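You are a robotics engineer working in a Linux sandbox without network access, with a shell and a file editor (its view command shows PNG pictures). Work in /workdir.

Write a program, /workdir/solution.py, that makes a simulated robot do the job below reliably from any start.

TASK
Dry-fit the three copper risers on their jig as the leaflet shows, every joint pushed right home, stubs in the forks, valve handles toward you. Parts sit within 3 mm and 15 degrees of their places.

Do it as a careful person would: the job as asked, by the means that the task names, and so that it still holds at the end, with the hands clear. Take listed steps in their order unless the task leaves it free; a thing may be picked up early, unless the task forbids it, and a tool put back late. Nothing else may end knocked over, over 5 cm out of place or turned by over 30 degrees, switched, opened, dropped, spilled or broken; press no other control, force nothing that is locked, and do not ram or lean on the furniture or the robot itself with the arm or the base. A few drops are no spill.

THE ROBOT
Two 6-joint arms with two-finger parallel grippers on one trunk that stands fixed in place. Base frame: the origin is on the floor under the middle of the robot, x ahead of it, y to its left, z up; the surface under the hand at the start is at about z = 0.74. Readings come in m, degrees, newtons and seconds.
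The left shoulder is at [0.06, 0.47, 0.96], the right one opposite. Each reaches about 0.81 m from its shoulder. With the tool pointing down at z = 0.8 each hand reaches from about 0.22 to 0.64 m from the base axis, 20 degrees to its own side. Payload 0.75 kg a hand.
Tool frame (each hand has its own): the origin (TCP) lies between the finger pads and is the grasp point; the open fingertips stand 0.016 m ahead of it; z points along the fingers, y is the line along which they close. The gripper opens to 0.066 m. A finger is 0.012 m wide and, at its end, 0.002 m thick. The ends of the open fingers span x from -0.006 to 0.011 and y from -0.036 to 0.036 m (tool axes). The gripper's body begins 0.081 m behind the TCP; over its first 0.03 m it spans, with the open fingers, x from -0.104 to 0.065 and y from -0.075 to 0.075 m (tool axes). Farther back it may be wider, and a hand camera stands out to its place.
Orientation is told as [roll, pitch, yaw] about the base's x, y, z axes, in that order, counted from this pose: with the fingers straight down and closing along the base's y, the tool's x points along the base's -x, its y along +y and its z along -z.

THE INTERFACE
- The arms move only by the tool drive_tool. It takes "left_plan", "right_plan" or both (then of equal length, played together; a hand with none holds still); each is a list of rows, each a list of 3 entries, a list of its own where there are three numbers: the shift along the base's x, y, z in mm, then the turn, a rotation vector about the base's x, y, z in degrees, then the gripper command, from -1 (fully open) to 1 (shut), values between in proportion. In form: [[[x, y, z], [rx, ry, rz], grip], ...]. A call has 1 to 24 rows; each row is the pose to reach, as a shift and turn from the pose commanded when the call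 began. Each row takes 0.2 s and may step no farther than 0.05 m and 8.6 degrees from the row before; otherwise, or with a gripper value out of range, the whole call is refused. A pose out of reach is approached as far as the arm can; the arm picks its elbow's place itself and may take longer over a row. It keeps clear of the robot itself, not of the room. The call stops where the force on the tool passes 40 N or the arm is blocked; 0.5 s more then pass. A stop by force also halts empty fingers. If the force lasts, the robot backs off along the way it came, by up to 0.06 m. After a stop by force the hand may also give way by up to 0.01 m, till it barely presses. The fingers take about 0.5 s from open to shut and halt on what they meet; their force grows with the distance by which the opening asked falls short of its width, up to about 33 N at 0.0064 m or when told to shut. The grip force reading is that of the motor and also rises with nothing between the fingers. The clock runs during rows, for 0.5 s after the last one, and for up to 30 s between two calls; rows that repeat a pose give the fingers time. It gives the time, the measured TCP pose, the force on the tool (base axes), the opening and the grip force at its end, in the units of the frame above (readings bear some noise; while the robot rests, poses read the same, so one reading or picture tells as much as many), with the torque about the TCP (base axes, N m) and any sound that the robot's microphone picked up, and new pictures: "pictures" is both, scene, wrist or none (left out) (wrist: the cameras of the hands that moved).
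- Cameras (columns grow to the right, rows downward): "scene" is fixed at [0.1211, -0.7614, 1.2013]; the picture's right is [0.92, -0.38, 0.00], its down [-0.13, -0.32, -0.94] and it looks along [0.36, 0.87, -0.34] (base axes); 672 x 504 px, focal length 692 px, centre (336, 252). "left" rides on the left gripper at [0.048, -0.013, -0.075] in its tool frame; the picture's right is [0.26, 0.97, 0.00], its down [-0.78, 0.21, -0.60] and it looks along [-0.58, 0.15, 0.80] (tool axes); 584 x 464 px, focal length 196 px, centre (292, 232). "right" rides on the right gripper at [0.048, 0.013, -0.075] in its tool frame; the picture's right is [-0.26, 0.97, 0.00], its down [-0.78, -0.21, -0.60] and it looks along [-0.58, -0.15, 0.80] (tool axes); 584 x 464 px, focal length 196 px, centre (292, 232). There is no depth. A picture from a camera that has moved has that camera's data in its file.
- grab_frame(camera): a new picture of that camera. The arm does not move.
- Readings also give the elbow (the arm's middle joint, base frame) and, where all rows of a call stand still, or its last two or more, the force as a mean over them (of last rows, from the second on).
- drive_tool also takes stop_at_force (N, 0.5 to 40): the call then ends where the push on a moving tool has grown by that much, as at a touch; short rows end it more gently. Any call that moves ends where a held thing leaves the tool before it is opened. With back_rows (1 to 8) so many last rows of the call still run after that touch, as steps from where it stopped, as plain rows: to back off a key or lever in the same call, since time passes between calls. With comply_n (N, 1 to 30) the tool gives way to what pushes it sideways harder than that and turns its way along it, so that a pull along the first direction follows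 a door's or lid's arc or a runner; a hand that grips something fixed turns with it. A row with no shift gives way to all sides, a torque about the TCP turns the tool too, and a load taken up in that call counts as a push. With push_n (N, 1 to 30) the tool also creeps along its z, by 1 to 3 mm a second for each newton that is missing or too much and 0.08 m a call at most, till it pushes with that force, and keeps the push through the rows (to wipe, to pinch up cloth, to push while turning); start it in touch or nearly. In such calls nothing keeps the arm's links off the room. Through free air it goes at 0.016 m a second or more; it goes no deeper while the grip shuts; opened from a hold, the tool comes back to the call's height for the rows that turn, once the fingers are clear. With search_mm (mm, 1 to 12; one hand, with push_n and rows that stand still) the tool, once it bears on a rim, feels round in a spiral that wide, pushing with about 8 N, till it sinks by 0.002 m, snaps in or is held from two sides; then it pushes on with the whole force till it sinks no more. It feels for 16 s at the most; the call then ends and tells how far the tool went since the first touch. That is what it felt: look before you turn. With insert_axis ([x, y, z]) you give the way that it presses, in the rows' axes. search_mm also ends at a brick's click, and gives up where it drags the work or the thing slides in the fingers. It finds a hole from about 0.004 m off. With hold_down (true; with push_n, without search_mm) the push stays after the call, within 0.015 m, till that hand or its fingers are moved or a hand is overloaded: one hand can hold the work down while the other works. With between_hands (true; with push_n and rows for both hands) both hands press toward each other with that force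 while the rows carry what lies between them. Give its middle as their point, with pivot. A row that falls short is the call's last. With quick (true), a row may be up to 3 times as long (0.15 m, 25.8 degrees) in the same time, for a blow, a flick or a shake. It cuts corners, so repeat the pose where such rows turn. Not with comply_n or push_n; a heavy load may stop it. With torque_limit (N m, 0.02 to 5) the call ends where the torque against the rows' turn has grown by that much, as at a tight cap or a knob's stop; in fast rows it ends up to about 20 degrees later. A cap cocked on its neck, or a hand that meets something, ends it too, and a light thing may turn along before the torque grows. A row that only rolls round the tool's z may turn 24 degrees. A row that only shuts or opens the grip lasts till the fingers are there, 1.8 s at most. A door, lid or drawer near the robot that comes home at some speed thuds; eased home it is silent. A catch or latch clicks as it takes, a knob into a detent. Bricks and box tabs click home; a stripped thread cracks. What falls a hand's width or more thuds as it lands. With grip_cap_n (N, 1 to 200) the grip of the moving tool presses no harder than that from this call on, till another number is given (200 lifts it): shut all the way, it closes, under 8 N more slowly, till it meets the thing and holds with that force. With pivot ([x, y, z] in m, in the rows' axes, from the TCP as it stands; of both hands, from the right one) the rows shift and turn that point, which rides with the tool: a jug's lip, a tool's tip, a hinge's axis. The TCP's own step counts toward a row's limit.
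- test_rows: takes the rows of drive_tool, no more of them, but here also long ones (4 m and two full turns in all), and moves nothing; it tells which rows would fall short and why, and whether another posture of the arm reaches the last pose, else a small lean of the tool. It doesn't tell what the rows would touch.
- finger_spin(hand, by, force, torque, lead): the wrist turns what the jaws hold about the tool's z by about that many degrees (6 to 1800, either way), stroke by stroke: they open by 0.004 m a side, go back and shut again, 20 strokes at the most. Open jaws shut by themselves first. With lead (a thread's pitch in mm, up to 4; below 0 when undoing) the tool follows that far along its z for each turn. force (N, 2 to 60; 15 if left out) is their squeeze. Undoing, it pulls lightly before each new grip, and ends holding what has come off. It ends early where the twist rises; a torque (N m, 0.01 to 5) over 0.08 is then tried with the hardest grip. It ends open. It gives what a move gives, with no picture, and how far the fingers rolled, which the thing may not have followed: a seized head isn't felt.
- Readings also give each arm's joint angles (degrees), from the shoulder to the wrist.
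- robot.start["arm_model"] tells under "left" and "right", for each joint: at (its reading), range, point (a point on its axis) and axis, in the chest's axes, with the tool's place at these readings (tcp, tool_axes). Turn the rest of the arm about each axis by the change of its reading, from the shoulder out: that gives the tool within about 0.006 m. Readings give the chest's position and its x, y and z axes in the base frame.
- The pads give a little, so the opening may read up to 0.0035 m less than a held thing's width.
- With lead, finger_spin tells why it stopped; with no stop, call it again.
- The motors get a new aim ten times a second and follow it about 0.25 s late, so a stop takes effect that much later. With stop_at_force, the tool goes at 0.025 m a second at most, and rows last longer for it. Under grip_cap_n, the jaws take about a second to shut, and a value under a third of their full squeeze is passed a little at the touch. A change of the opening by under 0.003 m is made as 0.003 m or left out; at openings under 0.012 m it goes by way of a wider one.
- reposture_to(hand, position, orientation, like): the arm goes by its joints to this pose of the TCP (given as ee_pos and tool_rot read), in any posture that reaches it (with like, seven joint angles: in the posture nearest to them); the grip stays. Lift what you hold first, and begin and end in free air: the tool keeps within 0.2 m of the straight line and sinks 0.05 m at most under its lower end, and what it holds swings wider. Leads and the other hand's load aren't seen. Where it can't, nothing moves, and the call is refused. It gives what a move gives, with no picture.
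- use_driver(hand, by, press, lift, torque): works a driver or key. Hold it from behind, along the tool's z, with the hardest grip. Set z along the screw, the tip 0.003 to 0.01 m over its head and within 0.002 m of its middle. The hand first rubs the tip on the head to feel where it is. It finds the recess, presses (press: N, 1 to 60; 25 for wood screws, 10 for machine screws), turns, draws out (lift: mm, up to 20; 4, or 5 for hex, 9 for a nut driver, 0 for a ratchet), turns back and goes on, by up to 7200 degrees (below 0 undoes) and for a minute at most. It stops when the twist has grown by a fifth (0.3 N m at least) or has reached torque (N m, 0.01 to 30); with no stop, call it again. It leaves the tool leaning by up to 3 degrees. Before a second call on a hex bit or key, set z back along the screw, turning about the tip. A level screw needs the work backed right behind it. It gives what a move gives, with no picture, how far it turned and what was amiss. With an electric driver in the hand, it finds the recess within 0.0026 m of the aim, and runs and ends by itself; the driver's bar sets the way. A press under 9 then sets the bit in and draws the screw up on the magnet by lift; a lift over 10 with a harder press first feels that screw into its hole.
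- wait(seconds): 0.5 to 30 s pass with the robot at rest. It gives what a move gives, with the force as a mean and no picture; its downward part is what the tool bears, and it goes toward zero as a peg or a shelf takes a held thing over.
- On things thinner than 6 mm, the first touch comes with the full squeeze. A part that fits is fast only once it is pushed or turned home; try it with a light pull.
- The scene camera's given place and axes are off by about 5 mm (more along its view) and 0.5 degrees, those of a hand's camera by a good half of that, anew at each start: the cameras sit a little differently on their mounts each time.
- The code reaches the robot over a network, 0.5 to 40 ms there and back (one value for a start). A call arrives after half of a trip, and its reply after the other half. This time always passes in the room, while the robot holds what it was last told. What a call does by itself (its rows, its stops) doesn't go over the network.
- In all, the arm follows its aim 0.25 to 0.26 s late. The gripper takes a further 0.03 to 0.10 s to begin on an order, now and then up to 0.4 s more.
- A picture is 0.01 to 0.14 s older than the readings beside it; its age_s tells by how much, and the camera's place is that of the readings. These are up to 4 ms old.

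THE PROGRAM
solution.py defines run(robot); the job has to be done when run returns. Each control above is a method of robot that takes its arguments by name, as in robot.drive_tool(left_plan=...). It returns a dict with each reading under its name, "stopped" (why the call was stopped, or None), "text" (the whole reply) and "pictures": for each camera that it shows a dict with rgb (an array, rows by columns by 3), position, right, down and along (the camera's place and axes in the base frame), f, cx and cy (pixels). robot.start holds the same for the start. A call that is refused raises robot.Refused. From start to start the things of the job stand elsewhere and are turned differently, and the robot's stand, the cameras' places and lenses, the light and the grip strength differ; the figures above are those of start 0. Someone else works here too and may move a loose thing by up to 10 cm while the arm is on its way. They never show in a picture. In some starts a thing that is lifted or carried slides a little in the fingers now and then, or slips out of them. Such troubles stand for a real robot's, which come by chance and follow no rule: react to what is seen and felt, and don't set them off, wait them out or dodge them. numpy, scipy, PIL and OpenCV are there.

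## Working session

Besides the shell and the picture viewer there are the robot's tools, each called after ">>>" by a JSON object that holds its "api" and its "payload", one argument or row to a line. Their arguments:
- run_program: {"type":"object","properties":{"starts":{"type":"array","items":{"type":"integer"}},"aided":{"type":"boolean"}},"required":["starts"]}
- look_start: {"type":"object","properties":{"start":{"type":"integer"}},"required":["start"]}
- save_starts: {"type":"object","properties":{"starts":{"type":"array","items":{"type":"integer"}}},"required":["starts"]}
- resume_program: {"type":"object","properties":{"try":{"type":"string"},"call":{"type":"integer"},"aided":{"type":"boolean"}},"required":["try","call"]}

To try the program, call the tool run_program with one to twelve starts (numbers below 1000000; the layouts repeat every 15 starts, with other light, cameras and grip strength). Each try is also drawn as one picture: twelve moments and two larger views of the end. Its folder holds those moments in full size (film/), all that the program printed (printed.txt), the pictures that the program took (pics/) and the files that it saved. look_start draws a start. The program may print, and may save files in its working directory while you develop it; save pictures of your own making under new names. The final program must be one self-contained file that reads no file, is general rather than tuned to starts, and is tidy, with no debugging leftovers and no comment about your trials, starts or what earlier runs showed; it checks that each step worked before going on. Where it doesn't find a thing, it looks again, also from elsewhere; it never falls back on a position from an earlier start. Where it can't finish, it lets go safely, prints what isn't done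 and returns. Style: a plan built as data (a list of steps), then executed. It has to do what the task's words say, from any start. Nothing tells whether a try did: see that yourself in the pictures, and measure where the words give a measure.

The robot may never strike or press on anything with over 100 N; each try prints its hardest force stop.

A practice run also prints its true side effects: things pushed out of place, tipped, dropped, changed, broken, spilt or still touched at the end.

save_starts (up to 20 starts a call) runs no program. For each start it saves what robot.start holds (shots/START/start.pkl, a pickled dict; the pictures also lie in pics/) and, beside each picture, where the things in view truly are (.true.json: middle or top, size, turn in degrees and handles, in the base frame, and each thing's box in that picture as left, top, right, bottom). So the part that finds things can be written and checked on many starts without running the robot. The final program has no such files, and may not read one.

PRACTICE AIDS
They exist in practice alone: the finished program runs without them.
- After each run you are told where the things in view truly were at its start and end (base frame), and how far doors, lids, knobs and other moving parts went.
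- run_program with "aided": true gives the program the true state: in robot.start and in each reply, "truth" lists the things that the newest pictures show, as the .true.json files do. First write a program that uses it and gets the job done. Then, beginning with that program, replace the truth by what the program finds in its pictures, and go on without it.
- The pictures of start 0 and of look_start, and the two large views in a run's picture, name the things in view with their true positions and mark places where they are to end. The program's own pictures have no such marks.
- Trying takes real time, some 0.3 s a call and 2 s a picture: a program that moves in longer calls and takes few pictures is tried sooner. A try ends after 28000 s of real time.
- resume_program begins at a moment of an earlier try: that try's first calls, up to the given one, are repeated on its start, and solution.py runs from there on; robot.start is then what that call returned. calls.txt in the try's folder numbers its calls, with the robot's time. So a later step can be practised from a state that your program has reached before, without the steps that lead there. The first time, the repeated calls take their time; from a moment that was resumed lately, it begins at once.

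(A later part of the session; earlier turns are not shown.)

```bash
cd /workdir && cat src/h_work.py | head -250
```

```text
# ---------------------------------------------------------------- handling parts

class Handler(Planner):
    """Takes loose parts and sets them down."""

    def sights(self, arm, part):
        """Correct a resting part's place by a look from close by. Tells whether it is there."""
        view = self.look(arm)
        share = fit([view], opaque(self.things()), {part: on_bench(part, 3)}, shaky=(0.01, 0.01))[part]
        return share > 0.35 and view.mat_share(part) < 0.3

    def approach(self, arm, visit):
        """Bring the open hand to where it starts in on a part."""
        self.park(self.other(arm))
        self.set_jaws(arm, visit.opening)
        self.errand = arm, visit.tool
        self.go(arm, arm.solve(visit.tool @ shift(-BACK_OFF * Z)))

    def bring(self, arm, visit):
        """Bring the held part to where its way in begins."""
        self.errand = arm, visit.tool
        self.go(arm, arm.solve(shift(visit.way[-1]) @ visit.pose @ inv(arm.grip)))

    def grip(self, arm, part, grasp, tool):
        """Shut the jaws on a part and check its width."""
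        self.slide(arm, tool)
        self.settle(arm, tool, np.zeros(3), tool[:3, 2], 1.2 * MM, 1.5 * MM)
        self.set_jaws(arm, 0)
        if not -4.5 * MM < arm.width - part.shape.grasps.width[grasp] < 4.5 * MM:
            self.let_go(arm, part.shape.grasps.width[grasp])
            raise Lost(part)
        arm.held, arm.grasp, arm.grip = part, grasp, inv(part.shape.grasps.tool[grasp])
        arm.gauge, arm.bias = arm.width, np.eye(4)

    def let_go(self, arm, width=0):
        self.ease(arm)
        arm.held = None
        self.set_jaws(arm, min(max(arm.width + 2 * MM, width) + GAPE, OPEN))
        self.slide(arm, arm.pose() @ shift(-BACK_OFF * Z))

    def take(self, part, move):
        arm, visit = move.arm, move.visits[0]
        part.T = visit.pose
        self.approach(arm, visit)
        if not self.sights(arm, part):
            if part not in self.confirmed:
                raise Lost(part)
            part.T = visit.pose
        self.grip(arm, part, move.grasp, part.T @ inv(visit.pose) @ visit.tool)
        self.slide(arm, shift(visit.way[-1]) @ arm.pose())

    def in_grip(self, arm, doubt):
        """The spread of a held part. A cap is too short to show its tilt, and too light to turn in the jaws."""
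        tool, degrees = arm.pose(), 0.5 if arm.held.name == "cap" else np.multiply((2, 3, 2), doubt)
        return spread(tool[:3, :3], np.multiply((2, 1, 2), doubt), degrees, tool[:3, 3] - arm.held.T[:3, 3])

    def set_down(self, arm, visit):
        """Lower the held part till it bears lightly on the bench, and leave it there."""
        part, tool = arm.held, visit.pose @ inv(arm.grip)
        self.bring(arm, visit)
        self.slide(arm, shift(5 * MM * Z) @ tool)
        self.push(arm, shift(-min(lowest((inv(self.bench) @ tool)[None], 0)[0], 2.5 * MM) * Z) @ tool, Z, 1.5)
        rest = shift((part.middle - apply(visit.pose, part.shape.middle)) * (1, 1, 0)) @ visit.pose
        self.let_go(arm)
        part.T = rest

    def stow(self, arm):
        """Set the held part down anywhere, as it is held."""
        merit = np.where(np.arange(len(arm.held.shape.grasps)) == arm.grasp, 0, np.inf)
        moves = [move for stage in self.stages(arm.held) if (move := choose_grasp([arm], [stage], merit))]
        if not moves:
            raise Trouble(f"there is no place to set the {arm.held.name} down")
        self.set_down(arm, min(moves, key=lambda move: move.cost).visits[0])

    def unblocked(self, part, move, chosen=(), visits=()):
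        """The part and its move, or those of a part that has to be moved out of the way first."""
        chosen, visits = [*chosen, part], [*visits, *move.visits]
        for thing in (thing for visit in move.visits for thing in visit.blockers if thing not in chosen):
            if clearing := self.staging(thing, self.last_use(thing), shunned=visits):
                return self.unblocked(thing, clearing, chosen, visits)
        return part, move

    def carry(self, part, move):
        self.take(part, move)
        self.set_down(move.arm, move.visits[1])

    def fetch(self, step):
        """Get a part for a step into a hand, held as the joint needs it. Gives the hand's move."""
        for _ in range(8):
            self.take_stock()
            wanted, move, direct = self.next_move(step)
            part, move = self.unblocked(wanted, move)
            if direct and part is wanted:
                self.take(part, move)
                return move
            self.carry(part, move)
        raise Trouble(f"the {step.part} does not come to hand")

    def make_room(self):
        """Move the parts that the risers would shut in to where they stay in reach."""
        for wanted in [part for part in self.loose if self.crowds_jig(part)]:
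            while self.crowds_jig(wanted) and self.shut_in(wanted) and (move := self.staging(wanted, self.last_use(wanted))):
                self.carry(*self.unblocked(wanted, move))


# ---------------------------------------------------------------- making joints

GAP, FORK, ROUNDS = 4 * MM, 48 * MM, 45
ROCKING = ((0, 0), (2.5, 1), (-2.5, -1), (0, 2), (2.5, -2), (-2.5, 2), (0, -2), (2.5, 1), (-2.5, -1))
# How far a stub is left pushed back (mm) and dipped (degrees). An elbow is too light to hold its stub up unless it leans back.
POISE = {"cold": (1, 1), "hot": (1, 1), "return": (2.7, 1.5)}
STIR = (0.5, 0.7, 0.7, 0.7, 0.5)
SPIRAL = (*np.linspace(0.5, 2.2, 13), 1.6, 0.8)


def apart(T, seat):
    """How far a part's end is out from its seat, and how far aside."""
    x, y, z = (inv(seat) @ T)[:3, 3]
    return z, np.hypot(x, y)


def progress(part, seat):
    out, aside = apart(part.T, seat)
    sunk = depth(part.name) - out
    return "entered" if sunk > 2.5 * MM and aside < max(3.5 * MM, 0.7 * sunk) else "outside"


def across(T):
    """The level direction across a level part: a turn about it lifts the part's outer end."""
    return unit(np.cross(T[:3, 2], Z))


def shows_bore(view, T):
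    """Whether a picture shows a stub's dark bore where a cap at T has its face."""
    face, side = (view.pixels(apply(T, ring(radius * MM, z * MM))) for radius, z in ((2, 14), (6, 4)))
    return (unit(view.eye - T[:3, 3]) @ T[:3, 2] > 0.25 and sample(view.unscreened, face).all()
            and sample(view.rgb, face).mean() < 0.22 * sample(view.rgb, side).mean())


class Fitter(Handler):
    """Joins a held part to its riser under the other hand's camera."""

    def side_view(self, arm, place, heights, eyes, things, screens, nearest, slant=0.15):
        """Bring a camera to where it sees a part at some heights from the side, across the lines of sight from other eyes."""
        probes = apply(place, np.vstack([ring(9 * MM, z) for z in heights]))
        sights = unit(np.reshape(eyes, (-1, 3)) - probes.mean(0))
        self.go(arm, *viewpoints(arm, probes, things, screens, lambda way: 4 * (way @ place[:3, 2] - slant) ** 2
                                 + 4 * ((way @ sights.T) ** 2).sum(1), (nearest, 0.3)))

    def watch(self, arm, step, visit, spent=()):
        """Post the other hand's camera at a joint, clear of all that the holding hand is to do there."""
        part, seat = arm.held, visit.pose
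        tool = seat @ inv(arm.grip)
        stops = [arm.things(arm.solve(T)) for T in (shift(visit.way[1]) @ tool, tool, tool @ shift(-BACK_OFF * Z))]
        self.side_view(self.other(arm), seat, (6 * MM, 24 * MM), [apply(tool, EYE), *spent],
                       self.things() + sum(stops, arm.things()) + [Thing(part.name, part.shape, seat)],
                       opaque(self.things(part, self.mounted[step.below])) + stops[0], 0.09)

    def on_riser(self, key, doubt):
        """Put a mounted part at its place, to be fitted from there. Gives its spread, with `doubt` along x, y and z."""
        part = self.mounted[key]
        part.T = self.places[key]
        if part.name == "flange":
            return spread(np.eye(3), 0.3, 0.2)
        spin = 0.1 if part.shape.spins_freely(part.T) else 4
        return spread(np.eye(3), doubt, (2, 3, spin), part.middle - part.T[:3, 3])

    def measure(self, arm, step, pose, doubt):
        """Fit the held part and the one that takes it in both cameras. Gives the seat, as the holding arm counts it."""
        part, base = arm.held, self.mounted[step.below]
        views = [self.look(arm), self.look(self.other(arm))]
        loose = {base: self.on_riser(step.below, (3.5 if is_level(pose) else 1.5, 1.5, 1)), part: self.in_grip(arm, doubt)}
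        believed = views[0].T
        views[0].T = twisted(believed, 0.6 * twist_between(believed, inv(arm.bias) @ believed))
        part.T = views[0].T @ inv(believed) @ part.T
        shares = fit(views, opaque(self.things()), loose, [thing for thing in self.landmarks if thing is not base])
        socket = base.T @ outlet(step.base, step.part)
        if step.part == "cap" and progress(part, socket) == "entered":
            part.T = frame(swing(part.T[:3, 2], socket[:3, 2]) @ part.T[:3, :3], apply(socket, apart(part.T, socket)[0] * Z))
            shares |= fit(views, opaque(self.things()), {part: spread(part.T[:3, :3], (0.4, 0.4, 2), 1.5)}, shaky=(0.01, 0.01))
        arm.bias = believed @ inv(views[0].T)
        part.T = arm.bias @ part.T
        arm.grip = inv(arm.pose()) @ part.T
        if shares[base] < 0.35 or shares[part] < 0.3:
            return None
        mouth, axis = apply(socket, depth(step.part) * Z), pose[:3, 2]
        if step.part == "long tube":
            fork = apply(self.places[step.riser, "flange"], -FORK * X)
            axis = unit(unit((fork - mouth) * (1, 1, 0)) + 2 * DEG * Z)
        elif step.part == "cap":
            axis = base.T[:3, 2]
        return arm.bias @ frame(swing(pose[:3, 2], axis) @ pose[:3, :3], mouth - depth(step.part) * axis)

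    def hover(self, arm, seat, out, lift=0):
        """Hold the part so far out from its seat."""
        T = shift(lift * Z) @ seat @ shift(out * Z) @ inv(arm.grip)
        if norm(twist_between(arm.pose(), T) / np.repeat((10 * MM, 4 * DEG), 3)) > 1:
            self.slide(arm, T, 6 * MM)
        self.settle(arm, T, arm.grip[:3, 3], seat[:3, 2], 1.2 * MM, 2 * MM)

    def advance(self, arm, seat, out, force, radii=()):
        """Push the held part on till it is so far out from its seat. Tells how far out it is."""
        self.push(arm, seat @ shift(out * Z) @ inv(arm.grip), seat[:3, 2], force, radii)
        return apart(arm.held.T, seat)[0]

    def peck(self, arm, seat, place, firm):
        """Try the part in the mouth; on a firm mouth, feel round for it. Tells whether it seems to have gone in."""
        mouth = depth(arm.held.name)
        plunge = max(6 * MM - apart(place, seat)[0], 3.5 * MM) if is_level(seat) else (2 if firm else 4.5) * MM
        self.hover(arm, seat, mouth + GAP)
        out = self.advance(arm, seat, mouth - min(plunge, 6 * MM), 0.5)
        if firm and out > mouth - 2.5 * MM:
            out = self.advance(arm, seat, mouth - 2 * MM, 2.5, SPIRAL)
        return out < mouth - 2.5 * MM

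    def press_down(self, arm, step, seat, place):
        """Push an entered part, and all under it, to the bottom of their sockets."""
        seat = seat @ shift(min(apart(place, seat)[0] + MM, 0) * Z)
        if self.advance(arm, seat, MM, 2, STIR) < 6 * MM:
            self.advance(arm, seat, -0.5 * MM, 5, STIR)
        self.lay(arm, step, place)

    def press_in(self, arm, step, place):
        """Rock an entered stub or cap in by short steps till the riser, leaning back, yields no more; then right the riser."""
        side, pitch = across(place), 0.5 if step.part == "cap" else 3
        out, drift, stalls = apart(arm.held.T, place)[0], 0, 0
        for yaw, nod in ROCKING:
            line = twisted(place, np.r_[-drift * side, (yaw * Z + (pitch + nod) * side) * DEG])
            self.advance(arm, line, out - 3.5 * MM, 2.5, STIR)
            before, out = out, apart(arm.held.T, place)[0]
            drift = np.clip(drift + 0.5 * (arm.held.T - place)[:3, 3] @ side, -3 * MM, 3 * MM)
            stalls = (stalls + 1) * (before - out < 0.8 * MM)
            if out < -6 * MM or stalls > 2 * (out > -3.5 * MM):
                break
        self.lay(arm, step, place, max(out + 4 * MM, 0))

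    def lay(self, arm, step, place, out=0):
        """Hold an entered part at ease, in line with its place, and so right the riser. A level one stays so far out."""
        if is_level(place):
            lean, dip = POISE[step.riser]
            fork = place[:3, 3] - place[:3, 2] * (place[:3, 2] @ (place - arm.bias @ self.jig.T)[:3, 3] - FORK)
            rest = frame(from_rotvec(-dip * DEG * across(place)), fork) @ shift(-fork) @ place @ shift((out - lean * MM) * Z)
        else:
            rest = place @ shift(apart(arm.held.T, place)[0] * Z)
        for _ in range(3):
            self.slide(arm, rest @ inv(arm.grip), 3 * MM, free=False)
            if norm((arm.held.T - rest)[:3, 3]) < MM:
                return
```

```bash
cd /workdir && cat src/h_work.py | sed -n 251,480p
```

```text
    def join(self, arm, step, visit, doubt):
        """Measure and act by turns till the held part is pressed home. When that drags on, watch from elsewhere.

        Tells how the part was last seen: home, entered or outside.
        """
        mouth, level, state = depth(step.part), is_level(visit.pose), progress(arm.held, visit.pose)
        rest, skew, spent, stale, presses, watches, blind = None, np.zeros(3), [], np.inf, 0, 0, 0
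        for left in reversed(range(ROUNDS)):
            with self.while_holding(arm):
                if stale > 6 and watches < 6:
                    watches, doubt = watches + 1, max(doubt, 1.5)
                    self.watch(arm, step, visit, spent)
                    spent, stale = spent[-1:] + [self.other(arm).camera()[:3, 3]], 0
                seat = self.measure(arm, step, visit.pose, doubt)
                blind = blind + 1 if seat is None else max(blind - 0.5, 0)
                if blind > 7:
                    break
                if seat is None:
                    doubt, stale = 3, stale + 4
                    continue
                (out, aside), place, doubt, stale = apart(arm.held.T, seat), arm.bias @ visit.pose, 1, stale + 1
                state = progress(arm.held, seat)
                if state == "entered" and presses and out < 1.5 * MM:
                    if level or apart(arm.held.T, place)[1] > MM:
                        self.lay(arm, step, place)
                    return "home"
                if not left or state == "entered" and presses > 5:
                    break
                if state == "entered" and (presses != 2 or step.part != "long tube"):
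                    presses, stale = presses + 1, stale - (not presses)
                    if level:
                        self.press_in(arm, step, place)
                    else:
                        self.press_down(arm, step, seat if rest is None else rest, place)
                elif out < mouth + MM:
                    miss = np.cross(np.cross(seat[:3, 2], (arm.held.T - seat)[:3, 3]), seat[:3, 2]) * (1, 1, 0)
                    skew = np.clip(skew - 0.5 * miss * (aside < 2 * MM), -MM, MM)
                    self.hover(arm, seat if rest is None else rest, mouth + GAP)
                elif aside > 2.5 * MM or out > mouth + 2.5 * GAP:
                    if step.part == "long tube" and aside > 10 * MM:
                        self.hover(arm, seat, mouth + GAP, 17 * MM)
                    self.hover(arm, seat, mouth + GAP)
                else:
                    rest, presses = seat, 0
                    any(self.peck(arm, shift(skew) @ seat, place, step.base == "flange") for _ in range(1 if level else 3))
        return state

    @contextmanager
    def while_holding(self, arm):
        """Go on after a trouble, so long as the hand still holds its part."""
        try:
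            yield
        except Trouble as trouble:
            if not arm.holds():
                raise
            print(f"Trouble: {trouble}.")

    def withdraw(self, arm, visit):
        """Draw the held part out of its joint, and out of the fork."""
        if apart(arm.held.T, visit.pose)[1] < 15 * MM:
            for offset in visit.way[1:]:
                self.slide(arm, shift(offset) @ visit.pose @ inv(arm.grip), 6 * MM, free=False)

    def fault(self, step, views):
        """Fit a mounted part and the one that takes it. Tells whether it is gone, or amiss, or else None."""
        part, base, place = self.mounted[step.key], self.mounted[step.below], self.places[step.key]
        loose = {base: self.on_riser(step.below, (1.5, 1.5, 1)), part: self.on_riser(step.key, 1.5 + np.abs(place[:3, 2]))}
        share = 1
        for _ in range(3):
            if share < 0.5:
                part.T = base.T @ outlet(step.base, step.part)
            share = fit(views, opaque(self.things()), loose, [thing for thing in self.landmarks if thing is not base])[part]
        if step.part == "cap" and any(shows_bore(view, part.T) for view in views):
            return "gone"
        if share < (0.35 if step.part == "cap" else 0.42):
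            part.T = place
            return "amiss"
        turned = 0 if part.shape.round else abs(twist_between(place, part.T)[5])
        astray = norm(part.middle - apply(place, part.shape.middle))
        if (apart(part.T, base.T @ outlet(step.base, step.part))[0] > 2.2 * MM or astray > (2.6 if step.part == "cap" else 2.2) * MM
                or turned > (8 if "valve" in part.name else 4) * DEG):
            return "amiss"
        return None

    def look_over(self, step):
        """New pictures of a mounted part's joint, one from each hand."""
        part, views = self.mounted[step.key], []
        for arm in self.arms:
            self.park(self.other(arm))
            self.side_view(arm, self.places[step.key], (6 * MM, 24 * MM, 2 * part.shape.middle[2]), [view.eye for view in views],
                           self.things(), opaque(self.things(part, self.mounted[step.below])), 0.12,
                           0.6 if step.part == "cap" and not views else 0.15)
            views.append(self.look(arm))
        return views

    def fasten(self, arm, step, visit, doubt=1.5):
        """Join the held part and let go of it. Tells whether it is seen to sit right.

        When joining fails, a part that may be in its joint is left there. Another is drawn back.
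        """
        part, state = arm.held, None
        with suppress(Trouble):
            state = self.join(arm, step, visit, doubt)
            if state == "outside":
                self.withdraw(arm, visit)
                state = "withdrawn"
        if state == "withdrawn":
            raise Unjoined(f"the {step} does not go in")
        self.loose.remove(part)
        self.mounted[step.key] = part
        self.let_go(arm)
        return state == "home" and not self.fault(step, [self.look(arm), self.look(self.other(arm))])


# ---------------------------------------------------------------- the whole job

TRIES = {"survey": 3, "make_room": 15, "mount": 8, "review": 8, "refit": 3}


class Job(Fitter):
    """Works through the agenda. A task may give further tasks, which are done before the rest."""

    def mount(self, step):
        if step.key in self.mounted:
            return [("review", step)]
        move = self.fetch(step)
        self.bring(move.arm, move.visits[1])
        return [] if self.fasten(move.arm, step, move.visits[1]) else [("review", step)]

    def remount(self, step):
        self.mounted.pop(step.key, None)
        return review_below(step) + [("mount", step), ("review", step)]

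    def review(self, step):
        """Look at a mounted part anew. A fault counts when two pairs of pictures show it."""
        faults = []
        while step.key in self.mounted and len(set(faults)) == len(faults):
            faults.append(self.fault(step, self.look_over(step)))
            if not faults[-1]:
                return []
        return [("refit", step)] if faults[-1:] == ["amiss"] else self.remount(step)

    def refit(self, step):
        """Take hold of a mounted part again and seat it."""
        if step.key not in self.mounted:
            return self.remount(step)
        part = self.mounted[step.key]
        move = choose_grasp(self.arms, [self.target(part, step)], part.shape.joining)
        if not move:
            raise Trouble(f"no hand can get at the {step}")
        arm, visit = move.arm, move.visits[0]
        self.approach(arm, visit)
        try:
            self.grip(arm, part, move.grasp, part.T @ inv(self.places[step.key]) @ visit.tool)
        except Lost:
            return self.remount(step)
        self.loose.append(self.mounted.pop(step.key))
        self.fasten(arm, step, visit, 3)
        return [("review", step)]

    def recover(self, trouble):
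        """Note a snag, empty the hands, and look for the parts whose places are no longer known."""
        if isinstance(trouble, (NoWay, Unjoined)) and self.errand:
            self.snags.append(self.errand)
        lost = [trouble.part] if isinstance(trouble, Lost) and trouble.part in self.loose else []
        for arm in self.arms:
            if arm.held and not arm.holds():
                lost.append(arm.held)
                arm.held = None
        self.loose = [part for part in self.loose if part not in lost]
        for arm in self.arms:
            if arm.held:
                self.stow(arm)
        if lost or isinstance(trouble, Missing):
            self.search(near=lost[0].middle if lost else None)
            self.confirmed = [part for part in self.loose for old in lost if norm(part.middle - old.middle) < 8 * MM]

    def work(self, agenda):
        """Do the tasks in turn, recovering and trying again when one goes wrong. Gives those that are not done."""
        agenda, tried, skipped, trouble = list(agenda), Counter(), [], None
        while agenda:
            task = action, *steps = agenda[0]
            tried[task] += 1
            if tried[task] > TRIES[action]:
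                if action in ("survey", "mount"):
                    break
                del agenda[0]
                skipped += [task] if steps else []
                continue
            try:
                if trouble:
                    self.recover(trouble)
                self.errand = None
                agenda[:1], trouble = getattr(self, action)(*steps) or [], None
            except Trouble as new:
                print(f"Trouble: {new}.")
                trouble = new
                if isinstance(trouble, Unjoined):
                    agenda[:0] = review_below(*steps)
                elif isinstance(trouble, (Lost, Missing)) and steps:
                    agenda[:0] = [("make_room",)]
        return skipped + agenda

    def leave(self):
        """Set down what is held, and bring both hands clear of the work."""
        for _ in range(4):
            try:
                self.recover(None)
                return self.park(*self.arms)
            except Trouble as trouble:
                print(f"Trouble: {trouble}.")


def run(robot):
    job = Job(robot)
    undone = job.work(AGENDA)
    job.leave()
    for task in undone:
        print("Not done:", *task)
    if not undone:
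        print("All three risers are fitted and checked.")
```

```bash
cd /workdir && cat build.py dev/trial.py tmp/full.py dev/ed.py && cat dev/ghost.py tmp/p2.py tmp/fin.py tmp/x.sh
```

```text
import glob,sys
s=''.join(open(f).read() for f in sorted(glob.glob('/workdir/src/[a-z]_*.py')))
open('/workdir/dev/sol.py','w').write(s)
if 'final' in sys.argv: open('/workdir/solution.py','w').write(s)
from rig import *
import glob,copy,resource
TN={'medium cut':'medium tube','long cut':'long tube','short cut':'short tube','tee':'tee','elbow':'elbow','end cap':'cap','red-':'red valve','blue-':'blue valve','arrester':'arrester'}
def kind_of(t): return next((v for k,v in TN.items() if k in t['name']),t['name'])
def fact(t): c=np.array(t['centre'])*1e3; return f"{kind_of(t)[:4]}({c[0]:.0f},{c[1]:.0f},{c[2]:.0f} t{t['tilt']} y{t['yaw']:.0f})"
def facts(j,riser):
    p=j.places[riser,'flange'][:3,3]
    return ' '.join(fact(t) for t in sorted(j.robot.seen,key=lambda t:t['centre'][2]) if abs(t['centre'][1]-p[1])<.025 and abs(t['centre'][0]-p[0]+.05)<.09 and t['centre'][2]>.785)
def near(j,p):
    T=[t for t in j.robot.seen if kind_of(t)==p.name]
    return fact(min(T,key=lambda t:norm(np.array(t['centre'])-p.middle))) if T else ''
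def off(j,key):
    p=j.mounted[key]; P=j.places[key]; d=(p.middle-apply(P,p.shape.middle))/MM; w=twist_between(P,p.T)[3:]/DEG
    return f"{key[1][:4]}[{d[0]:.1f} {d[1]:.1f} {d[2]:.1f}|{w[0]:.0f} {w[1]:.0f} {w[2]:.0f}]"
def wrap(name,before=None,after=None):
    f=getattr(Job,name)
    def g(j,*a,**k):
        if before: before(j,*a,**k)
        r=f(j,*a,**k)
        if after: after(j,r,*a,**k)
        return r
    setattr(Job,name,g)
LAST={}
_fit=sol.fit
def fit(views,things,loose,*a,**k):
    who=sys._getframe(1).f_code.co_name
    if who in('measure','sights','fault') and len(loose)+(who=='sights')>1:
        s=LAST['spy']; V=[copy.copy(v) for v in views]
        for v in V: v.rgb=cv2.imencode('.png',v.rgb,[cv2.IMWRITE_PNG_COMPRESSION,1])[1]; v.arm=None
        os.makedirs('fits',exist_ok=True); os.path.exists(f'fits/{s.n:04d}_{who}.pkl') or dump((V,things,loose,a,k,s.seen),f'fits/{s.n:04d}_{who}.pkl')
    r=_fit(views,things,loose,*a,**k); LAST.update(views=views,things=list(things)+[t for t in loose if t not in things],shares={**LAST['shares'],**r} if who=='measure' and len(loose)==1 else r); return r
sol.fit=fit
def snap(j,tag,P,size=150):
    V=LAST['views']; sheet([crop(v,LAST['things'],P,size,3) for v in V[:4]],min(len(V),4),f'{j.robot.n:04d}_{tag}.jpg')
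def sh(): return ' '.join(f'{x:.2f}' for x in LAST['shares'].values())
def m_after(j,seat,arm,step,pose,doubt):
    part=arm.held; b=(apply(arm.bias,part.T[:3,3])-part.T[:3,3])/MM
    x=None if seat is None else (inv(frame(swing(Z,seat[:3,2]),seat[:3,3]))@part.T)
    G=part.shape.grasps.tool[arm.grasp]; s=twist_between(inv(G),arm.grip)
    j.robot.say('  meas',None if x is None else f'{(x[:3,3]/MM).round(1)} tilt {angle_between(x[:3,2],Z)/DEG:.0f}',sh(),'bias',b.round(1),'slip',(s[:3]/MM).round(1),(s[3:]/DEG).round(),off(j,(step.riser,step.base)),facts(j,step.riser))
    T=part.T; part.T=inv(arm.bias)@T; snap(j,'m',pose[:3,3]); part.T=T
wrap('measure',after=m_after)
wrap('advance',after=lambda j,r,arm,seat,out,force,radii=():j.robot.say(f'     push to {out/MM:.1f} {force}N -> {r/MM:.1f} aside {apart(arm.held.T,seat)[1]/MM:.1f}',j.robot.last[arm.name+'_wrist_force']))
wrap('hover',after=lambda j,r,arm,seat,out,lift=0:j.robot.say('     hover',(np.array(apart(arm.held.T,shift(lift*Z)@seat))/MM).round(1)))
wrap('lay',after=lambda j,r,arm,step,place,out=0:j.robot.say('     lay',((arm.held.T-place)[:3,3]/MM).round(1)))
wrap('take',before=lambda j,part,m:j.robot.say('take',told(j,part,m)),after=lambda j,r,part,m:j.robot.say('  width',m.arm.width))
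def s_before(j,arm,part): LAST['was']=part.T
def s_after(j,r,arm,part):
    d=twist_between(LAST['was'],part.T); j.robot.say('  sight',r,sh(),(d[:3]/MM).round(1),(d[3:]/DEG).round(),(part.middle/MM).round(1),near(j,part)); snap(j,'s',part.middle,200)
wrap('sights',s_before,s_after)
wrap('set_down',after=lambda j,r,arm,v:j.robot.say('  set down'))
wrap('recover',before=lambda j,t:j.robot.say('RECOVER',t,t and [f.name for f in traceback.extract_tb(t.__traceback__) if f.name!='g']),after=lambda j,r,t:checkpoint(j,f'recovered, missing {j.missing()}'))
def w_after(j,r,arm,step,visit,spent=()):
    w=j.other(arm).camera()[:3,3]-visit.pose[:3,3]; w0=apply(visit.tool,EYE)-visit.pose[:3,3]
    j.robot.say(f'  watch d{norm(w)/MM:.0f} axis{angle_between(w,visit.pose[:3,2])/DEG:.0f} own{angle_between(w,w0)/DEG:.0f}')
wrap('watch',after=w_after)
def g_after(j,r,step,views):
    p,b=j.mounted[step.key],j.mounted[step.below]
    j.robot.say('  fault',r,sh(),off(j,step.below),off(j,step.key),f'rel {apart(p.T,b.T@outlet(step.base,step.part))[0]/MM:.1f}',facts(j,step.riser)); snap(j,'g',p.middle,220)
wrap('fault',after=g_after)
def checkpoint(j,tag): dump(j,f'cp{j.robot.n:04d}.pkl'); j.robot.say('==',tag,f'clock {j.robot.last["clock"]:.0f} cpu {time.process_time():.0f} mem {resource.getrusage(0).ru_maxrss//1000}')
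for a in ('mount','refit','review'): wrap(a,after=lambda j,r,step,a=a:checkpoint(j,f'{a} {step.riser} {step.part} -> {[t[0] for t in r]}'))
wrap('survey',after=lambda j,r:checkpoint(j,f'survey jig {j.jig.T[:3,3]/MM} missing {j.missing()}'))
wrap('search',after=lambda j,r,*a,**k:j.robot.say('search done, missing',j.missing(),[f'{p.name[:4]}{(p.middle/MM).round().astype(int).tolist()}' for p in j.loose]))
def finish(j,agenda):
    undone=j.work(agenda); j.leave(); undone=[' '.join(map(str,t)) for t in undone]; j.robot.say('UNDONE',undone); print('undone',len(undone),undone[:3])
def rest_of(j): return [t for t in AGENDA[2:] if t[0]!='mount' or t[1].key not in j.mounted]
def trial(robot,body,cp=None):
    s=LAST['spy']=Spy(robot)
    if cp: j=load(cp,s); s.n=int(cp[-8:-4]); j.__dict__.setdefault('confirmed',[]); j.__dict__.setdefault('snags',[]); j.errand=None
    else: j=Job(s)
    try: body(j)
    except Exception: s.say(traceback.format_exc()); checkpoint(j,'crash')
    finally: s.close()
import sys; sys.path.insert(0,'/workdir/dev')
from trial import *
def body(j): finish(j,AGENDA)
def run(robot): trial(robot,body)
def sub(p,*pairs):
    p='/workdir/'+p; s=open(p).read()
    for a,b in zip(pairs[::2],pairs[1::2]):
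        assert a in s,(p,a); s=s.replace(a,b)
    open(p,'w').write(s)
def between(p,a,b,new):
    p='/workdir/'+p; s=open(p).read(); i=s.index(a); k=s.index(b,i) if b else len(s)
    open(p,'w').write(s[:i]+new+s[k:])
from rig import *
def worldn(n):
    "a planner with the parts found in layout n"
    j0,V,P,T=load(f'/workdir/tmp/sv{n}.pkl'); w=load(f'/workdir/tmp/w{n}.pkl')
    j=Job.__new__(Job); j.arms=w.arms; j.left,j.right=w.arms; j.mounted={}; j.places={}; j.furnish(w.jig.T,P); j.loose=w.parts; j.snags=[]; j.vanished=[]; j.confirmed=[]; j.errand=None
    for a in j.arms: a.bias=np.eye(4); a.grasp=None; a.excess=np.zeros(6); a.__dict__.pop('friction',None)
    if n==1:
        k=KINDS['blue valve']; j.loose.append(Thing('blue valve',k,j.bench@frame(turn(2,1.),(-.264,.27,0))@k.rests[0]))
    return j
def ghostly(j):
    j.rows=0; j.posts=[]
    def move(paths,pace=30*MM,free=True):
        for a,p in paths.items():
            j.rows+=len(a.schedule(np.atleast_2d(p),pace)[0])+2.5
            a.counted=np.atleast_2d(p)[-1]-a.offset; a.aim=a.counted-a.sag(a.counted)
            if a.held: a.held.T=a.pose()@a.grip
    def jaws(a,o): a.opening=o; a.width=o if o else j.w-.002
    grip=j.grip
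    def g(arm,part,grasp,tool): j.w=part.shape.grasps.width[grasp]; grip(arm,part,grasp,tool); part.T=arm.pose()@arm.grip
    def join(arm,step,visit,doubt):
        t=time.process_time(); j.watch(arm,step,visit); o=j.other(arm); w=o.camera()[:3,3]-visit.pose[:3,3]; w0=arm.camera()[:3,3]-visit.pose[:3,3]
        print(f'      watch d{norm(w)/MM:.0f} axis{angle_between(w,visit.pose[:3,2])/DEG:.0f} own{angle_between(w,w0)/DEG:.0f} {time.process_time()-t:.1f}s')
        j.slide(arm,shift(visit.way[1])@visit.tool); j.slide(arm,visit.tool); j.posts.append((step,arm.name,arm.q,arm.grip,visit.pose)); print('      q',(arm.q/DEG).round()); return "home"
    j.move=move; j.ease=lambda a:None; j.push=lambda a,T,*x:j.slide(a,T); j.set_jaws=jaws; j.look=lambda a:None; j.sights=lambda *a:True; j.grip=g; j.join=join; j.fault=lambda *a:None; j.confirmed=[]; j.snags=[]; j.errand=None
    sol.fit=lambda *a,**k:None
    rt=sol.__dict__.setdefault('route0',sol.route); j.routes=Counter()
    def route(arm,goal,things,berth):
        t=time.process_time(); p=rt(arm,goal,things,berth); j.routes[round(berth/MM),p is not None]+=1; j.routes['t']+=time.process_time()-t; return p
    sol.route=route
    take=j.take
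    def tk(part,m): print('    take',told(j,part,m),flush=True); take(part,m)
    j.take=tk
import sys; sys.path.insert(0,'/workdir/dev')
from ghost import *
for n in map(int,sys.argv[1:]):
    j=worldn(n); ghostly(j); print('LAYOUT',n,j.jig.T[:2,3]); t0=t=time.process_time()
    j.make_room(); print(f'  room {time.process_time()-t:.1f}s')
    for step in PLAN:
        for k in range(3):
            t=time.process_time()
            try: j.mount(step); print('  ',step.riser,step.part,f'{time.process_time()-t:.1f}s',flush=True); break
            except Trouble as e:
                print('  TROUBLE',step,e,traceback.format_exc().count('\n'),[f.name for f in traceback.extract_tb(e.__traceback__)],flush=True)
                dump((j.arms,j.loose,j.mounted),f'/workdir/tmp/tr{n}.pkl')
                j.snags.append(j.errand)
                for a in j.arms:
                    if a.held: a.held.T=j.bench@shift((-.2,0,0))@a.held.shape.rests[0]; a.held=None
                    a.counted=PARK-a.offset
        else: j.mounted[step.key]=Thing(step.part,KINDS[step.part],j.places[step.key])
    pickle.dump(j.posts,open(f'/workdir/tmp/posts{n}.pkl','wb')); print('DONE',n,f'cpu {time.process_time()-t0:.0f} sim {j.rows*.2:.0f}',dict(j.routes))
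"final truth against the nominal places"
import sys,pickle,re,numpy as np
NOM={'medium':[(0,80,800),(0,0,800),(0,-80,796.5)],'tee':[(-8,80,845),(-8,0,845)],'elbow':[(-9.7,-80,835.4)],'long':[(-59.8,80,845),(-59.8,0,845),(-63.3,-80,845)],
'cap':[(-100.9,80,845),(-100.9,0,845),(-104.4,-80,845)],'short':[(0,80,879.5),(0,0,879.5)],'valve':[(-11,80,914),(-11,0,914)],'arrester':[(0,80,966),(0,0,966)]}
def judge(T,x0,y0):
    out=[];worst=0
    for t in T:
        k=next((k for k in NOM if k in t['name']),None)
        if not k: continue
        c=np.array(t['centre'])*1e3-(x0,y0,0); d=c-np.array(NOM[k]); i=np.linalg.norm(d,axis=1).argmin(); e=np.linalg.norm(d[i]); worst=max(worst,e)
        if e>1.9: out.append(f"{'HCR'[i] if k!='elbow' else 'R'}-{k}({d[i][0]:.0f},{d[i][1]:.0f},{d[i][2]:.0f})={e:.1f}")
    return worst,out
if __name__=='__main__':
  for run in sys.argv[1:]:
    log=pickle.load(open(f'/workdir/runs/{run}/log.pkl','rb')); L=open(f'/workdir/runs/{run}/exp.txt').read().split('\n')
    jig=[float(x) for x in re.search(r'jig \[ *([-\d.]+) +([-\d.]+)',[l for l in L if 'survey jig' in l][0]).groups()]
    x0=round((jig[0]-545)/50)*50+545; y0=round(jig[1]/50)*50
    T=next(x[2]['truth'] for x in log[::-1] if x[2].get('truth')); w,o=judge(T,x0,y0)
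    print(run,len(log),len(T),f'worst {w:.1f}',*o)
#!/bin/bash
# run from to [width]
awk -F'[][ ]' -v a=$2 -v b=$3 '$2>=a && $2<=b' /workdir/runs/$1/exp.txt | sed -E 's/^\[([0-9]+) [0-9]+s\]/\1/; s/ bias \[[^]]*\]//; s/  +/ /g; s/medi\([^)]*\) //' | cut -c1-${4:-215}
```

```bash
cd /workdir && cat dev/rig.py tmp/creep.py; ls runs | tail -30; df -h . | tail -1; ls runs/044_start41 | head -30
```

```text
import pickle,sys,time,traceback,os
import numpy as np, cv2
import sol
from sol import *
np.set_printoptions(suppress=True,linewidth=220,precision=2)
SHAPES={**KINDS,**{k:v for k,v in vars(sol).items() if isinstance(v,Shape)},**{f'n{i}':v for i,v in enumerate(NEIGHBOURS)},'f0':FINGERS[0],'f1':FINGERS[1]}
NAMES={id(v):k for k,v in SHAPES.items()}
def dump(o,f):
    class P(pickle.Pickler):
        def persistent_id(s,x): return 'robot' if isinstance(x,Spy) else NAMES.get(id(x))
    with open(f,'wb') as h: P(h).dump(o)
def load(f,robot=None):
    class U(pickle.Unpickler):
        def persistent_load(s,k): return robot if k=='robot' else SHAPES.get(k,PLINTH)
    with open(f,'rb') as h: o=U(h).load()
    for x in (o if isinstance(o,tuple) else [o]):
        if isinstance(x,Body): x.robot=robot; x.__dict__.setdefault('snags',[]); x.__dict__.setdefault('vanished',[]); [a.__dict__.setdefault('gauge',.02) for a in x.arms]; x.__dict__.setdefault('errand',None)
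    return o
def _state(v): return {k:x for k,x in v.__dict__.items() if k not in('tones','unscreened','colours')}
Thing.landmark=property(lambda t:t.name in('jig','flange'),lambda t,v:None)
View.__getstate__=_state
class Spy:
    "logs every call"
    def __init__(s,robot):
        s.robot=robot; s.Refused=robot.Refused; s.start=robot.start; s.t0=time.time()
        s.n=0; s.last=s.start; s.seen=s.start.get('truth',[]); s.out=open('exp.txt','w'); s.log=[]
    def __getattr__(s,name):
        def call(**k):
            r=getattr(s.robot,name)(**k); s.n+=1; s.seen=r.get('truth') or s.seen
            s.log.append((name,k,{a:b for a,b in r.items() if a!='pictures'}))
            if 'left_ee_pos' in r: s.last=r
            snd=[l for l in r['text'].split('\n') if any(w in l for w in ('sound','click','thud','heard','stopped','reach','left the'))]
            if snd: s.say('   !!',snd)
            return r
        return call
    def say(s,*a): print(f'[{s.n} {time.time()-s.t0:.0f}s]',*a,file=s.out,flush=True)
    def truth(s,name,p):
        T=[t for t in s.seen if name in t['name']]
        if not T: return None
        t=min(T,key=lambda t:np.linalg.norm(np.array(t['centre'])-p)); return t['centre'],t['tilt'],t['yaw']
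    def save(s,o,name): dump(o,f'{name}.pkl'); s.say('checkpoint',name)
    def close(s): pickle.dump(s.log,open('log.pkl','wb')); s.out.close()
def draw(v,things,scale=2,col=(0,255,255)):
    im=cv2.resize(v.rgb[...,::-1],None,fx=scale,fy=scale,interpolation=cv2.INTER_CUBIC)
    for t in things:
        e=(t.landmark or isinstance(t.shape,Kind)) and v.edges(t,things,1,1.5*MM)
        if e:
            for u in ((v.pixels(e[0])+.5)*scale).astype(int): im[u[1],u[0]]=col
    return im
def crop(v,things,P,size=130,scale=4):
    u=np.clip(v.pixels(P).astype(int)-size//2,0,[584-size,464-size])*scale
    return draw(v,things,scale)[u[1]:u[1]+size*scale,u[0]:u[0]+size*scale]
def sheet(ims,cols,out='/workdir/tmp/m.png',scale=1):
    ims=list(ims)
    while len(ims)%cols: ims.append(np.zeros_like(ims[0]))
    cv2.imwrite(out,cv2.resize(np.vstack([np.hstack(ims[i:i+cols]) for i in range(0,len(ims),cols)]),None,fx=scale,fy=scale,interpolation=cv2.INTER_AREA))
def full(v,things,scale=1.3):
    im=cv2.resize(v.rgb[...,::-1],None,fx=scale,fy=scale,interpolation=cv2.INTER_CUBIC)
    for t in things:
        e=(t.landmark or isinstance(t.shape,Kind)) and v.edges(t,things,1,2.5*MM)
        if e:
            for u in ((v.pixels(e[0])+.5)*scale).astype(int): im[u[1]:u[1]+2,u[0]:u[0]+2]=(255,255,0) if t.landmark else (255,0,255)
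    return im
def rel(j,p): return (apply(inv(j.jig.T),p)/MM).round().astype(int).tolist()
def tool(T):
    z=T[:3,2]; az=np.arctan2(z[1],z[0]); tilt=np.arccos(-z[2]); R=leaning(az,tilt,0).T@T[:3,:3]
    return f"az{az/DEG:.0f}/t{tilt/DEG:.0f}/r{np.arctan2(R[1,0],R[0,0])/DEG:.0f}"
def told(j,part,m):
    g=part.shape.grasps[m.grasp]; v=m.visits[-1]
    return f"{part.name}@{rel(j,part.middle)[:2]} {m.arm.name[0].upper()} c{m.cost:.1f} hold{(g.middle/MM).round().astype(int).tolist()} d{norm(g.middle-g.tool[:3,3])/MM:.0f} "+' > '.join(tool(v.tool) for v in m.visits)+(f' STAGE{rel(j,apply(v.pose,part.shape.middle))}' if len(v.way)<=2 else '')+''.join(f' BLOCK {b.name}' for v in m.visits for b in v.blockers)
import sys,pickle,re,numpy as np
for run in sys.argv[1:]:
    log=pickle.load(open(f'/workdir/runs/{run}/log.pkl','rb')); L=open(f'/workdir/runs/{run}/exp.txt').read().split('\n')
    jig=[float(x) for x in re.search(r'jig \[ *([-\d.]+) +([-\d.]+)',[l for l in L if 'survey jig' in l][0]).groups()]
    x0=round((jig[0]-545)/50)*50+545; y0=round(jig[1]/50)*50
    marks=[(int(m.group(1)),m.group(2)) for l in L if (m:=re.match(r'\[(\d+) \d+s\] == ((mount|refit) .*?) ->',l))]
    print(run)
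    for r,y in (('cold',0),('hot',80),('return',-80)):
        out=[];last=None
        for n,tag in marks+[(len(log),'end')]:
            T=next(x[2]['truth'] for x in log[:n][::-1] if x[2].get('truth'))
            g=lambda k:next((t['centre'][0]*1e3-x0 for t in T if any(w in t['name'] for w in k) and abs(t['centre'][1]*1e3-y0-y)<10 and t['centre'][2]>.82),None)
            a,b,c=g(('tee','elbow')),g(('long',)),g(('end cap',))
            if c is None or b is None or a is None: continue
            v=(round(a+(9.7 if y<0 else 8.2)),round(b+(63.3 if y<0 else 59.8)),round(c+(104.4 if y<0 else 100.9)))
            if v!=last: out.append(f"{tag.replace('mount ','')[:14]}{v}"); last=v
        print('  ',r,' '.join(out))
035_start0
036_start0
037_start0
038_start0
039_start0
040_start10
040_start13
040_start2
040_start3
040_start5
040_start8
041_start10
041_start13
041_start2
041_start3
041_start5
041_start8
042_start15
042_start16
042_start21
042_start22
042_start24
042_start26
043_start4
044_start27
044_start29
044_start36
044_start37
044_start39
044_start41
/dev/vda        252G  8.1G   74G  10% /
0070_s.jpg
0087_s.jpg
0110_s.jpg
0120_m.jpg
0124_m.jpg
0129_m.jpg
0134_m.jpg
0139_g.jpg
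0146_s.jpg
0155_m.jpg
0159_m.jpg
0168_m.jpg
0174_m.jpg
0179_g.jpg
0185_s.jpg
0194_m.jpg
0198_m.jpg
0202_m.jpg
0207_m.jpg
0212_g.jpg
0217_s.jpg
0233_s.jpg
0242_m.jpg
0245_m.jpg
0253_m.jpg
0258_m.jpg
0263_g.jpg
0271_g.jpg
0280_g.jpg
0290_m.jpg
```

```bash
cd /workdir && export OMP_NUM_THREADS=1 && python3 tmp/creep.py 044_start27 044_start29 044_start36 044_start37 044_start41; for r in 27 29 36 37 41; do echo == $r; grep -E '== (review|refit)|RECOVER|UNDONE' runs/044_start$r/exp.txt | cut -c1-150; done
```

```text
044_start27
   cold cold cap(1, 1, 1) refit cold sho(0, 0, 0) cold arrester(0, 0, -1) refit cold arr(0, -1, -1)
   hot hot cap(1, 1, 1) hot short tube(0, 0, -1) hot red valve(0, 0, 0)
   return return cap(2, 2, 2)
044_start29
   cold cold cap(1, 1, 0) cold short tub(0, -1, -1)
   hot hot cap(1, 1, 0) hot short tube(0, 0, -1) hot red valve(0, 0, 0) hot arrester(0, -2, -2)
   return return cap(2, 1, 1)
044_start36
   cold cold cap(0, 0, -1) cold blue valv(0, 0, 0) cold arrester(0, -1, -1)
   hot hot cap(0, 0, 0) hot short tube(0, -2, -2) hot arrester(0, -3, -3)
   return return cap(2, 1, 1)
044_start37
   cold cold cap(1, 1, 0) cold short tub(0, 0, -1)
   hot hot cap(1, 1, 0) hot short tube(0, 0, -1)
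   return return cap(2, 1, 1)
044_start41
   cold cold cap(1, 1, -2) cold short tub(0, 0, -3) cold arrester(0, 0, -4)
   hot hot cap(1, 1, 1) hot short tube(0, -1, -6) hot red valve(0, -1, -5) hot arrester(0, -1, -6) refit hot cap(0, 0, -2)
   return return cap(1, 1, 1)
== 27
[623 1659s] == review cold short tube -> ['refit'] clock 1331 cpu 144 mem 508
[647 1744s] == refit cold short tube -> ['review'] clock 1378 cpu 147 mem 508
[653 1767s] == review cold short tube -> [] clock 1398 cpu 148 mem 508
[852 2271s] == review cold arrester -> ['refit'] clock 1796 cpu 176 mem 508
[880 2355s] == refit cold arrester -> ['review'] clock 1848 cpu 179 mem 508
[897 2399s] == review cold arrester -> ['refit'] clock 1899 cpu 183 mem 508
[949 2554s] == refit cold arrester -> ['review'] clock 1998 cpu 187 mem 508
[956 2575s] == review cold arrester -> [] clock 2019 cpu 189 mem 508
[997 2681s] == review cold cap -> [] clock 2103 cpu 196 mem 508
[1005 2706s] == review cold blue valve -> [] clock 2128 cpu 198 mem 508
[1011 2731s] == review cold arrester -> [] clock 2151 cpu 200 mem 508
[1018 2754s] == review hot cap -> [] clock 2173 cpu 202 mem 508
[1034 2812s] == review hot red valve -> [] clock 2223 cpu 206 mem 508
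[1043 2844s] == review hot arrester -> [] clock 2252 cpu 208 mem 508
[1051 2873s] == review return cap -> [] clock 2279 cpu 210 mem 508
[1051 2873s] RECOVER None None
[1052 2878s] UNDONE []
== 29
[458 1175s] == review return long tube -> [] clock 973 cpu 116 mem 470
[809 2152s] == review cold cap -> [] clock 1632 cpu 172 mem 470
[817 2171s] == review cold blue valve -> [] clock 1658 cpu 174 mem 470
[825 2187s] == review cold arrester -> [] clock 1682 cpu 176 mem 470
[832 2201s] == review hot cap -> [] clock 1703 cpu 177 mem 470
[840 2218s] == review hot red valve -> [] clock 1727 cpu 179 mem 470
[849 2236s] == review hot arrester -> [] clock 1753 cpu 181 mem 470
[858 2253s] == review return cap -> [] clock 1779 cpu 183 mem 470
[858 2253s] RECOVER None None
[859 2256s] UNDONE []
== 36
[193 619s] RECOVER a medium tube is not where it was ['work', 'mount', 'fetch', 'carry', 'take']
[463 1303s] == review hot long tube -> [] clock 1072 cpu 197 mem 565
[592 1640s] == review hot cap -> [] clock 1328 cpu 219 mem 565
[762 2158s] == review hot short tube -> [] clock 1631 cpu 246 mem 565
[868 2395s] == review hot red valve -> [] clock 1838 cpu 266 mem 565
[973 2680s] == review hot arrester -> [] clock 2043 cpu 280 mem 565
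[983 2709s] == review cold cap -> [] clock 2074 cpu 282 mem 565
[993 2746s] == review cold blue valve -> [] clock 2105 cpu 284 mem 565
[1010 2808s] == review cold arrester -> [] clock 2157 cpu 288 mem 565
[1017 2833s] == review hot cap -> [] clock 2178 cpu 289 mem 565
[1025 2863s] == review hot red valve -> [] clock 2203 cpu 292 mem 565
[1033 2893s] == review hot arrester -> [] clock 2232 cpu 294 mem 565
[1042 2923s] == review return cap -> [] clock 2262 cpu 296 mem 565
[1042 2923s] RECOVER None None
[1043 2927s] UNDONE []
== 37
[601 1528s] == review return cap -> [] clock 1294 cpu 152 mem 504
[823 2143s] == review cold cap -> [] clock 1731 cpu 189 mem 504
[831 2162s] == review cold blue valve -> [] clock 1756 cpu 192 mem 504
[839 2178s] == review cold arrester -> [] clock 1780 cpu 193 mem 504
[846 2191s] == review hot cap -> [] clock 1802 cpu 195 mem 504
[854 2210s] == review hot red valve -> [] clock 1828 cpu 197 mem 504
[862 2228s] == review hot arrester -> [] clock 1855 cpu 200 mem 504
[879 2268s] == review return cap -> ['refit'] clock 1905 cpu 203 mem 504
[900 2333s] == refit return cap -> ['review'] clock 1948 cpu 207 mem 504
[916 2377s] == review return cap -> [] clock 1999 cpu 210 mem 504
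[916 2377s] RECOVER None None
[917 2380s] UNDONE []
== 41
[97 230s] RECOVER a long tube is not where it was ['work', 'mount', 'fetch', 'take_stock']
[141 424s] RECOVER the left arm finds no clear way ['work', 'mount', 'fetch', 'take', 'approach', 'go']
[142 455s] RECOVER the left arm finds no clear way ['work', 'mount', 'fetch', 'take', 'approach', 'go']
[280 764s] == review cold tee -> ['refit'] clock 673 cpu 120 mem 511
[302 820s] == refit cold tee -> ['review'] clock 713 cpu 122 mem 511
[311 842s] == review cold tee -> [] clock 736 cpu 123 mem 511
[475 1243s] RECOVER a long tube lies where no hand can take it ['work', 'mount', 'fetch', 'next_move']
[487 1280s] RECOVER a long tube lies where no hand can take it ['work', 'mount', 'fetch', 'next_move']
[498 1319s] RECOVER a long tube lies where no hand can take it ['work', 'mount', 'fetch', 'next_move']
[508 1352s] RECOVER a long tube lies where no hand can take it ['work', 'mount', 'fetch', 'next_move']
[518 1382s] RECOVER a long tube lies where no hand can take it ['work', 'mount', 'fetch', 'next_move']
[824 2213s] == review hot short tube -> [] clock 1757 cpu 242 mem 511
[958 2524s] == review cold cap -> [] clock 2012 cpu 264 mem 511
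[967 2550s] == review cold blue valve -> [] clock 2039 cpu 267 mem 511
[976 2574s] == review cold arrester -> [] clock 2065 cpu 269 mem 511
[995 2622s] == review hot cap -> ['refit'] clock 2120 cpu 271 mem 511
[1068 3057s] == refit hot cap -> ['review'] clock 2297 cpu 281 mem 511
[1076 3083s] == review hot cap -> [] clock 2321 cpu 283 mem 511
[1084 3112s] == review hot red valve -> [] clock 2346 cpu 285 mem 511
[1094 3146s] == review hot arrester -> [] clock 2376 cpu 287 mem 511
[1103 3180s] == review return cap -> [] clock 2405 cpu 289 mem 511
[1103 3180s] RECOVER None None
[1104 3184s] UNDONE []
```

```bash
cd /workdir && export OMP_NUM_THREADS=1 && python3 tmp/fin.py 044_start27 044_start29 044_start36 044_start37 044_start41 042_start15 042_start16 042_start21 042_start22 042_start24 042_start26; for r in runs/04[0-4]_*; do echo == $r $(grep -c . $r/exp.txt); grep -E '!!' $r/exp.txt | grep -E 'left the|thud|slip' | cut -c1-200 | head -5; done
```

```text
044_start27 1052 16 worst 2.8 R-long(2,0,0)=2.3 R-cap(2,1,-1)=2.8 H-arrester(0,-2,0)=2.0
044_start29 859 16 worst 2.2 H-long(-2,0,0)=2.2 R-cap(1,1,-1)=2.0 H-cap(-2,0,0)=2.1
044_start36 1043 16 worst 3.3 H-long(-3,0,0)=3.2 H-cap(-3,1,0)=3.3
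044_start37 917 16 worst 2.6 R-cap(1,2,-1)=2.6
044_start41 1104 16 worst 4.1 C-cap(-4,0,0)=4.1 H-cap(-2,1,0)=2.3
042_start15 700 16 worst 338.6 H-cap(192,-11,-98)=215.8 H-short(-80,197,-118)=242.9 H-short(-192,253,-118)=338.6 C-valve(-168,-209,-149)=306.8 H-arrester(-33,169,-186)=253.5
042_start16 864 16 worst 2.4 R-cap(1,0,-2)=2.4 H-cap(-2,-1,0)=2.3
042_start21 672 16 worst 316.5 H-tee(-1,6,1)=6.2 H-long(4,28,-4)=28.5 H-cap(-69,-29,-98)=123.4 H-short(-239,171,-118)=316.5 H-short(-108,196,-118)=252.8 C-valve(-149,-103,-149)=234.5 H-arrester(-182,130,-186)=290.9 H-valve(-251,-29,-149)=293.3
042_start22 872 16 worst 839.9 R-cap(-280,-4,-792)=839.9 H-short(-181,184,-118)=283.6 H-short(-159,252,-118)=320.3 C-valve(-149,-137,-149)=251.3 H-arrester(-269,70,-186)=334.5
042_start24 1096 16 worst 363.1 H-cap(-2,0,-1)=2.3 C-valve(-231,-9,-150)=275.6 H-arrester(-221,194,-213)=363.1
042_start26 607 16 worst 366.6 R-cap(1,0,-2)=2.4 H-short(116,130,-118)=210.1 C-valve(-254,-76,-149)=304.1 C-arrester(-261,-178,-186)=366.6
== runs/040_start10 434
== runs/040_start13 200
[369 1066s]    !! ['stopped in row 5 (right hand): the held thing left the tool; the commanded pose is now the measured one']
== runs/040_start2 197
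== runs/040_start3 367
== runs/040_start5 376
== runs/040_start8 422
== runs/041_start10 203
== runs/041_start13 264
== runs/041_start2 187
== runs/041_start3 237
== runs/041_start5 240
== runs/041_start8 183
== runs/042_start15 354
== runs/042_start16 378
== runs/042_start21 270
== runs/042_start22 352
[600 1568s]    !! ['heard: thud']
== runs/042_start24 421
== runs/042_start26 287
== runs/043_start4
== runs/044_start27 446
== runs/044_start29 382
== runs/044_start36 460
== runs/044_start37 397
== runs/044_start39 171
[104 262s]    !! ['stopped in row 1 (right hand): the held thing left the tool; the commanded pose is now the measured one']
== runs/044_start41 486grep: runs/043_start4/exp.txt: No such file or directory
grep: runs/043_start4/exp.txt: No such file or directory
```

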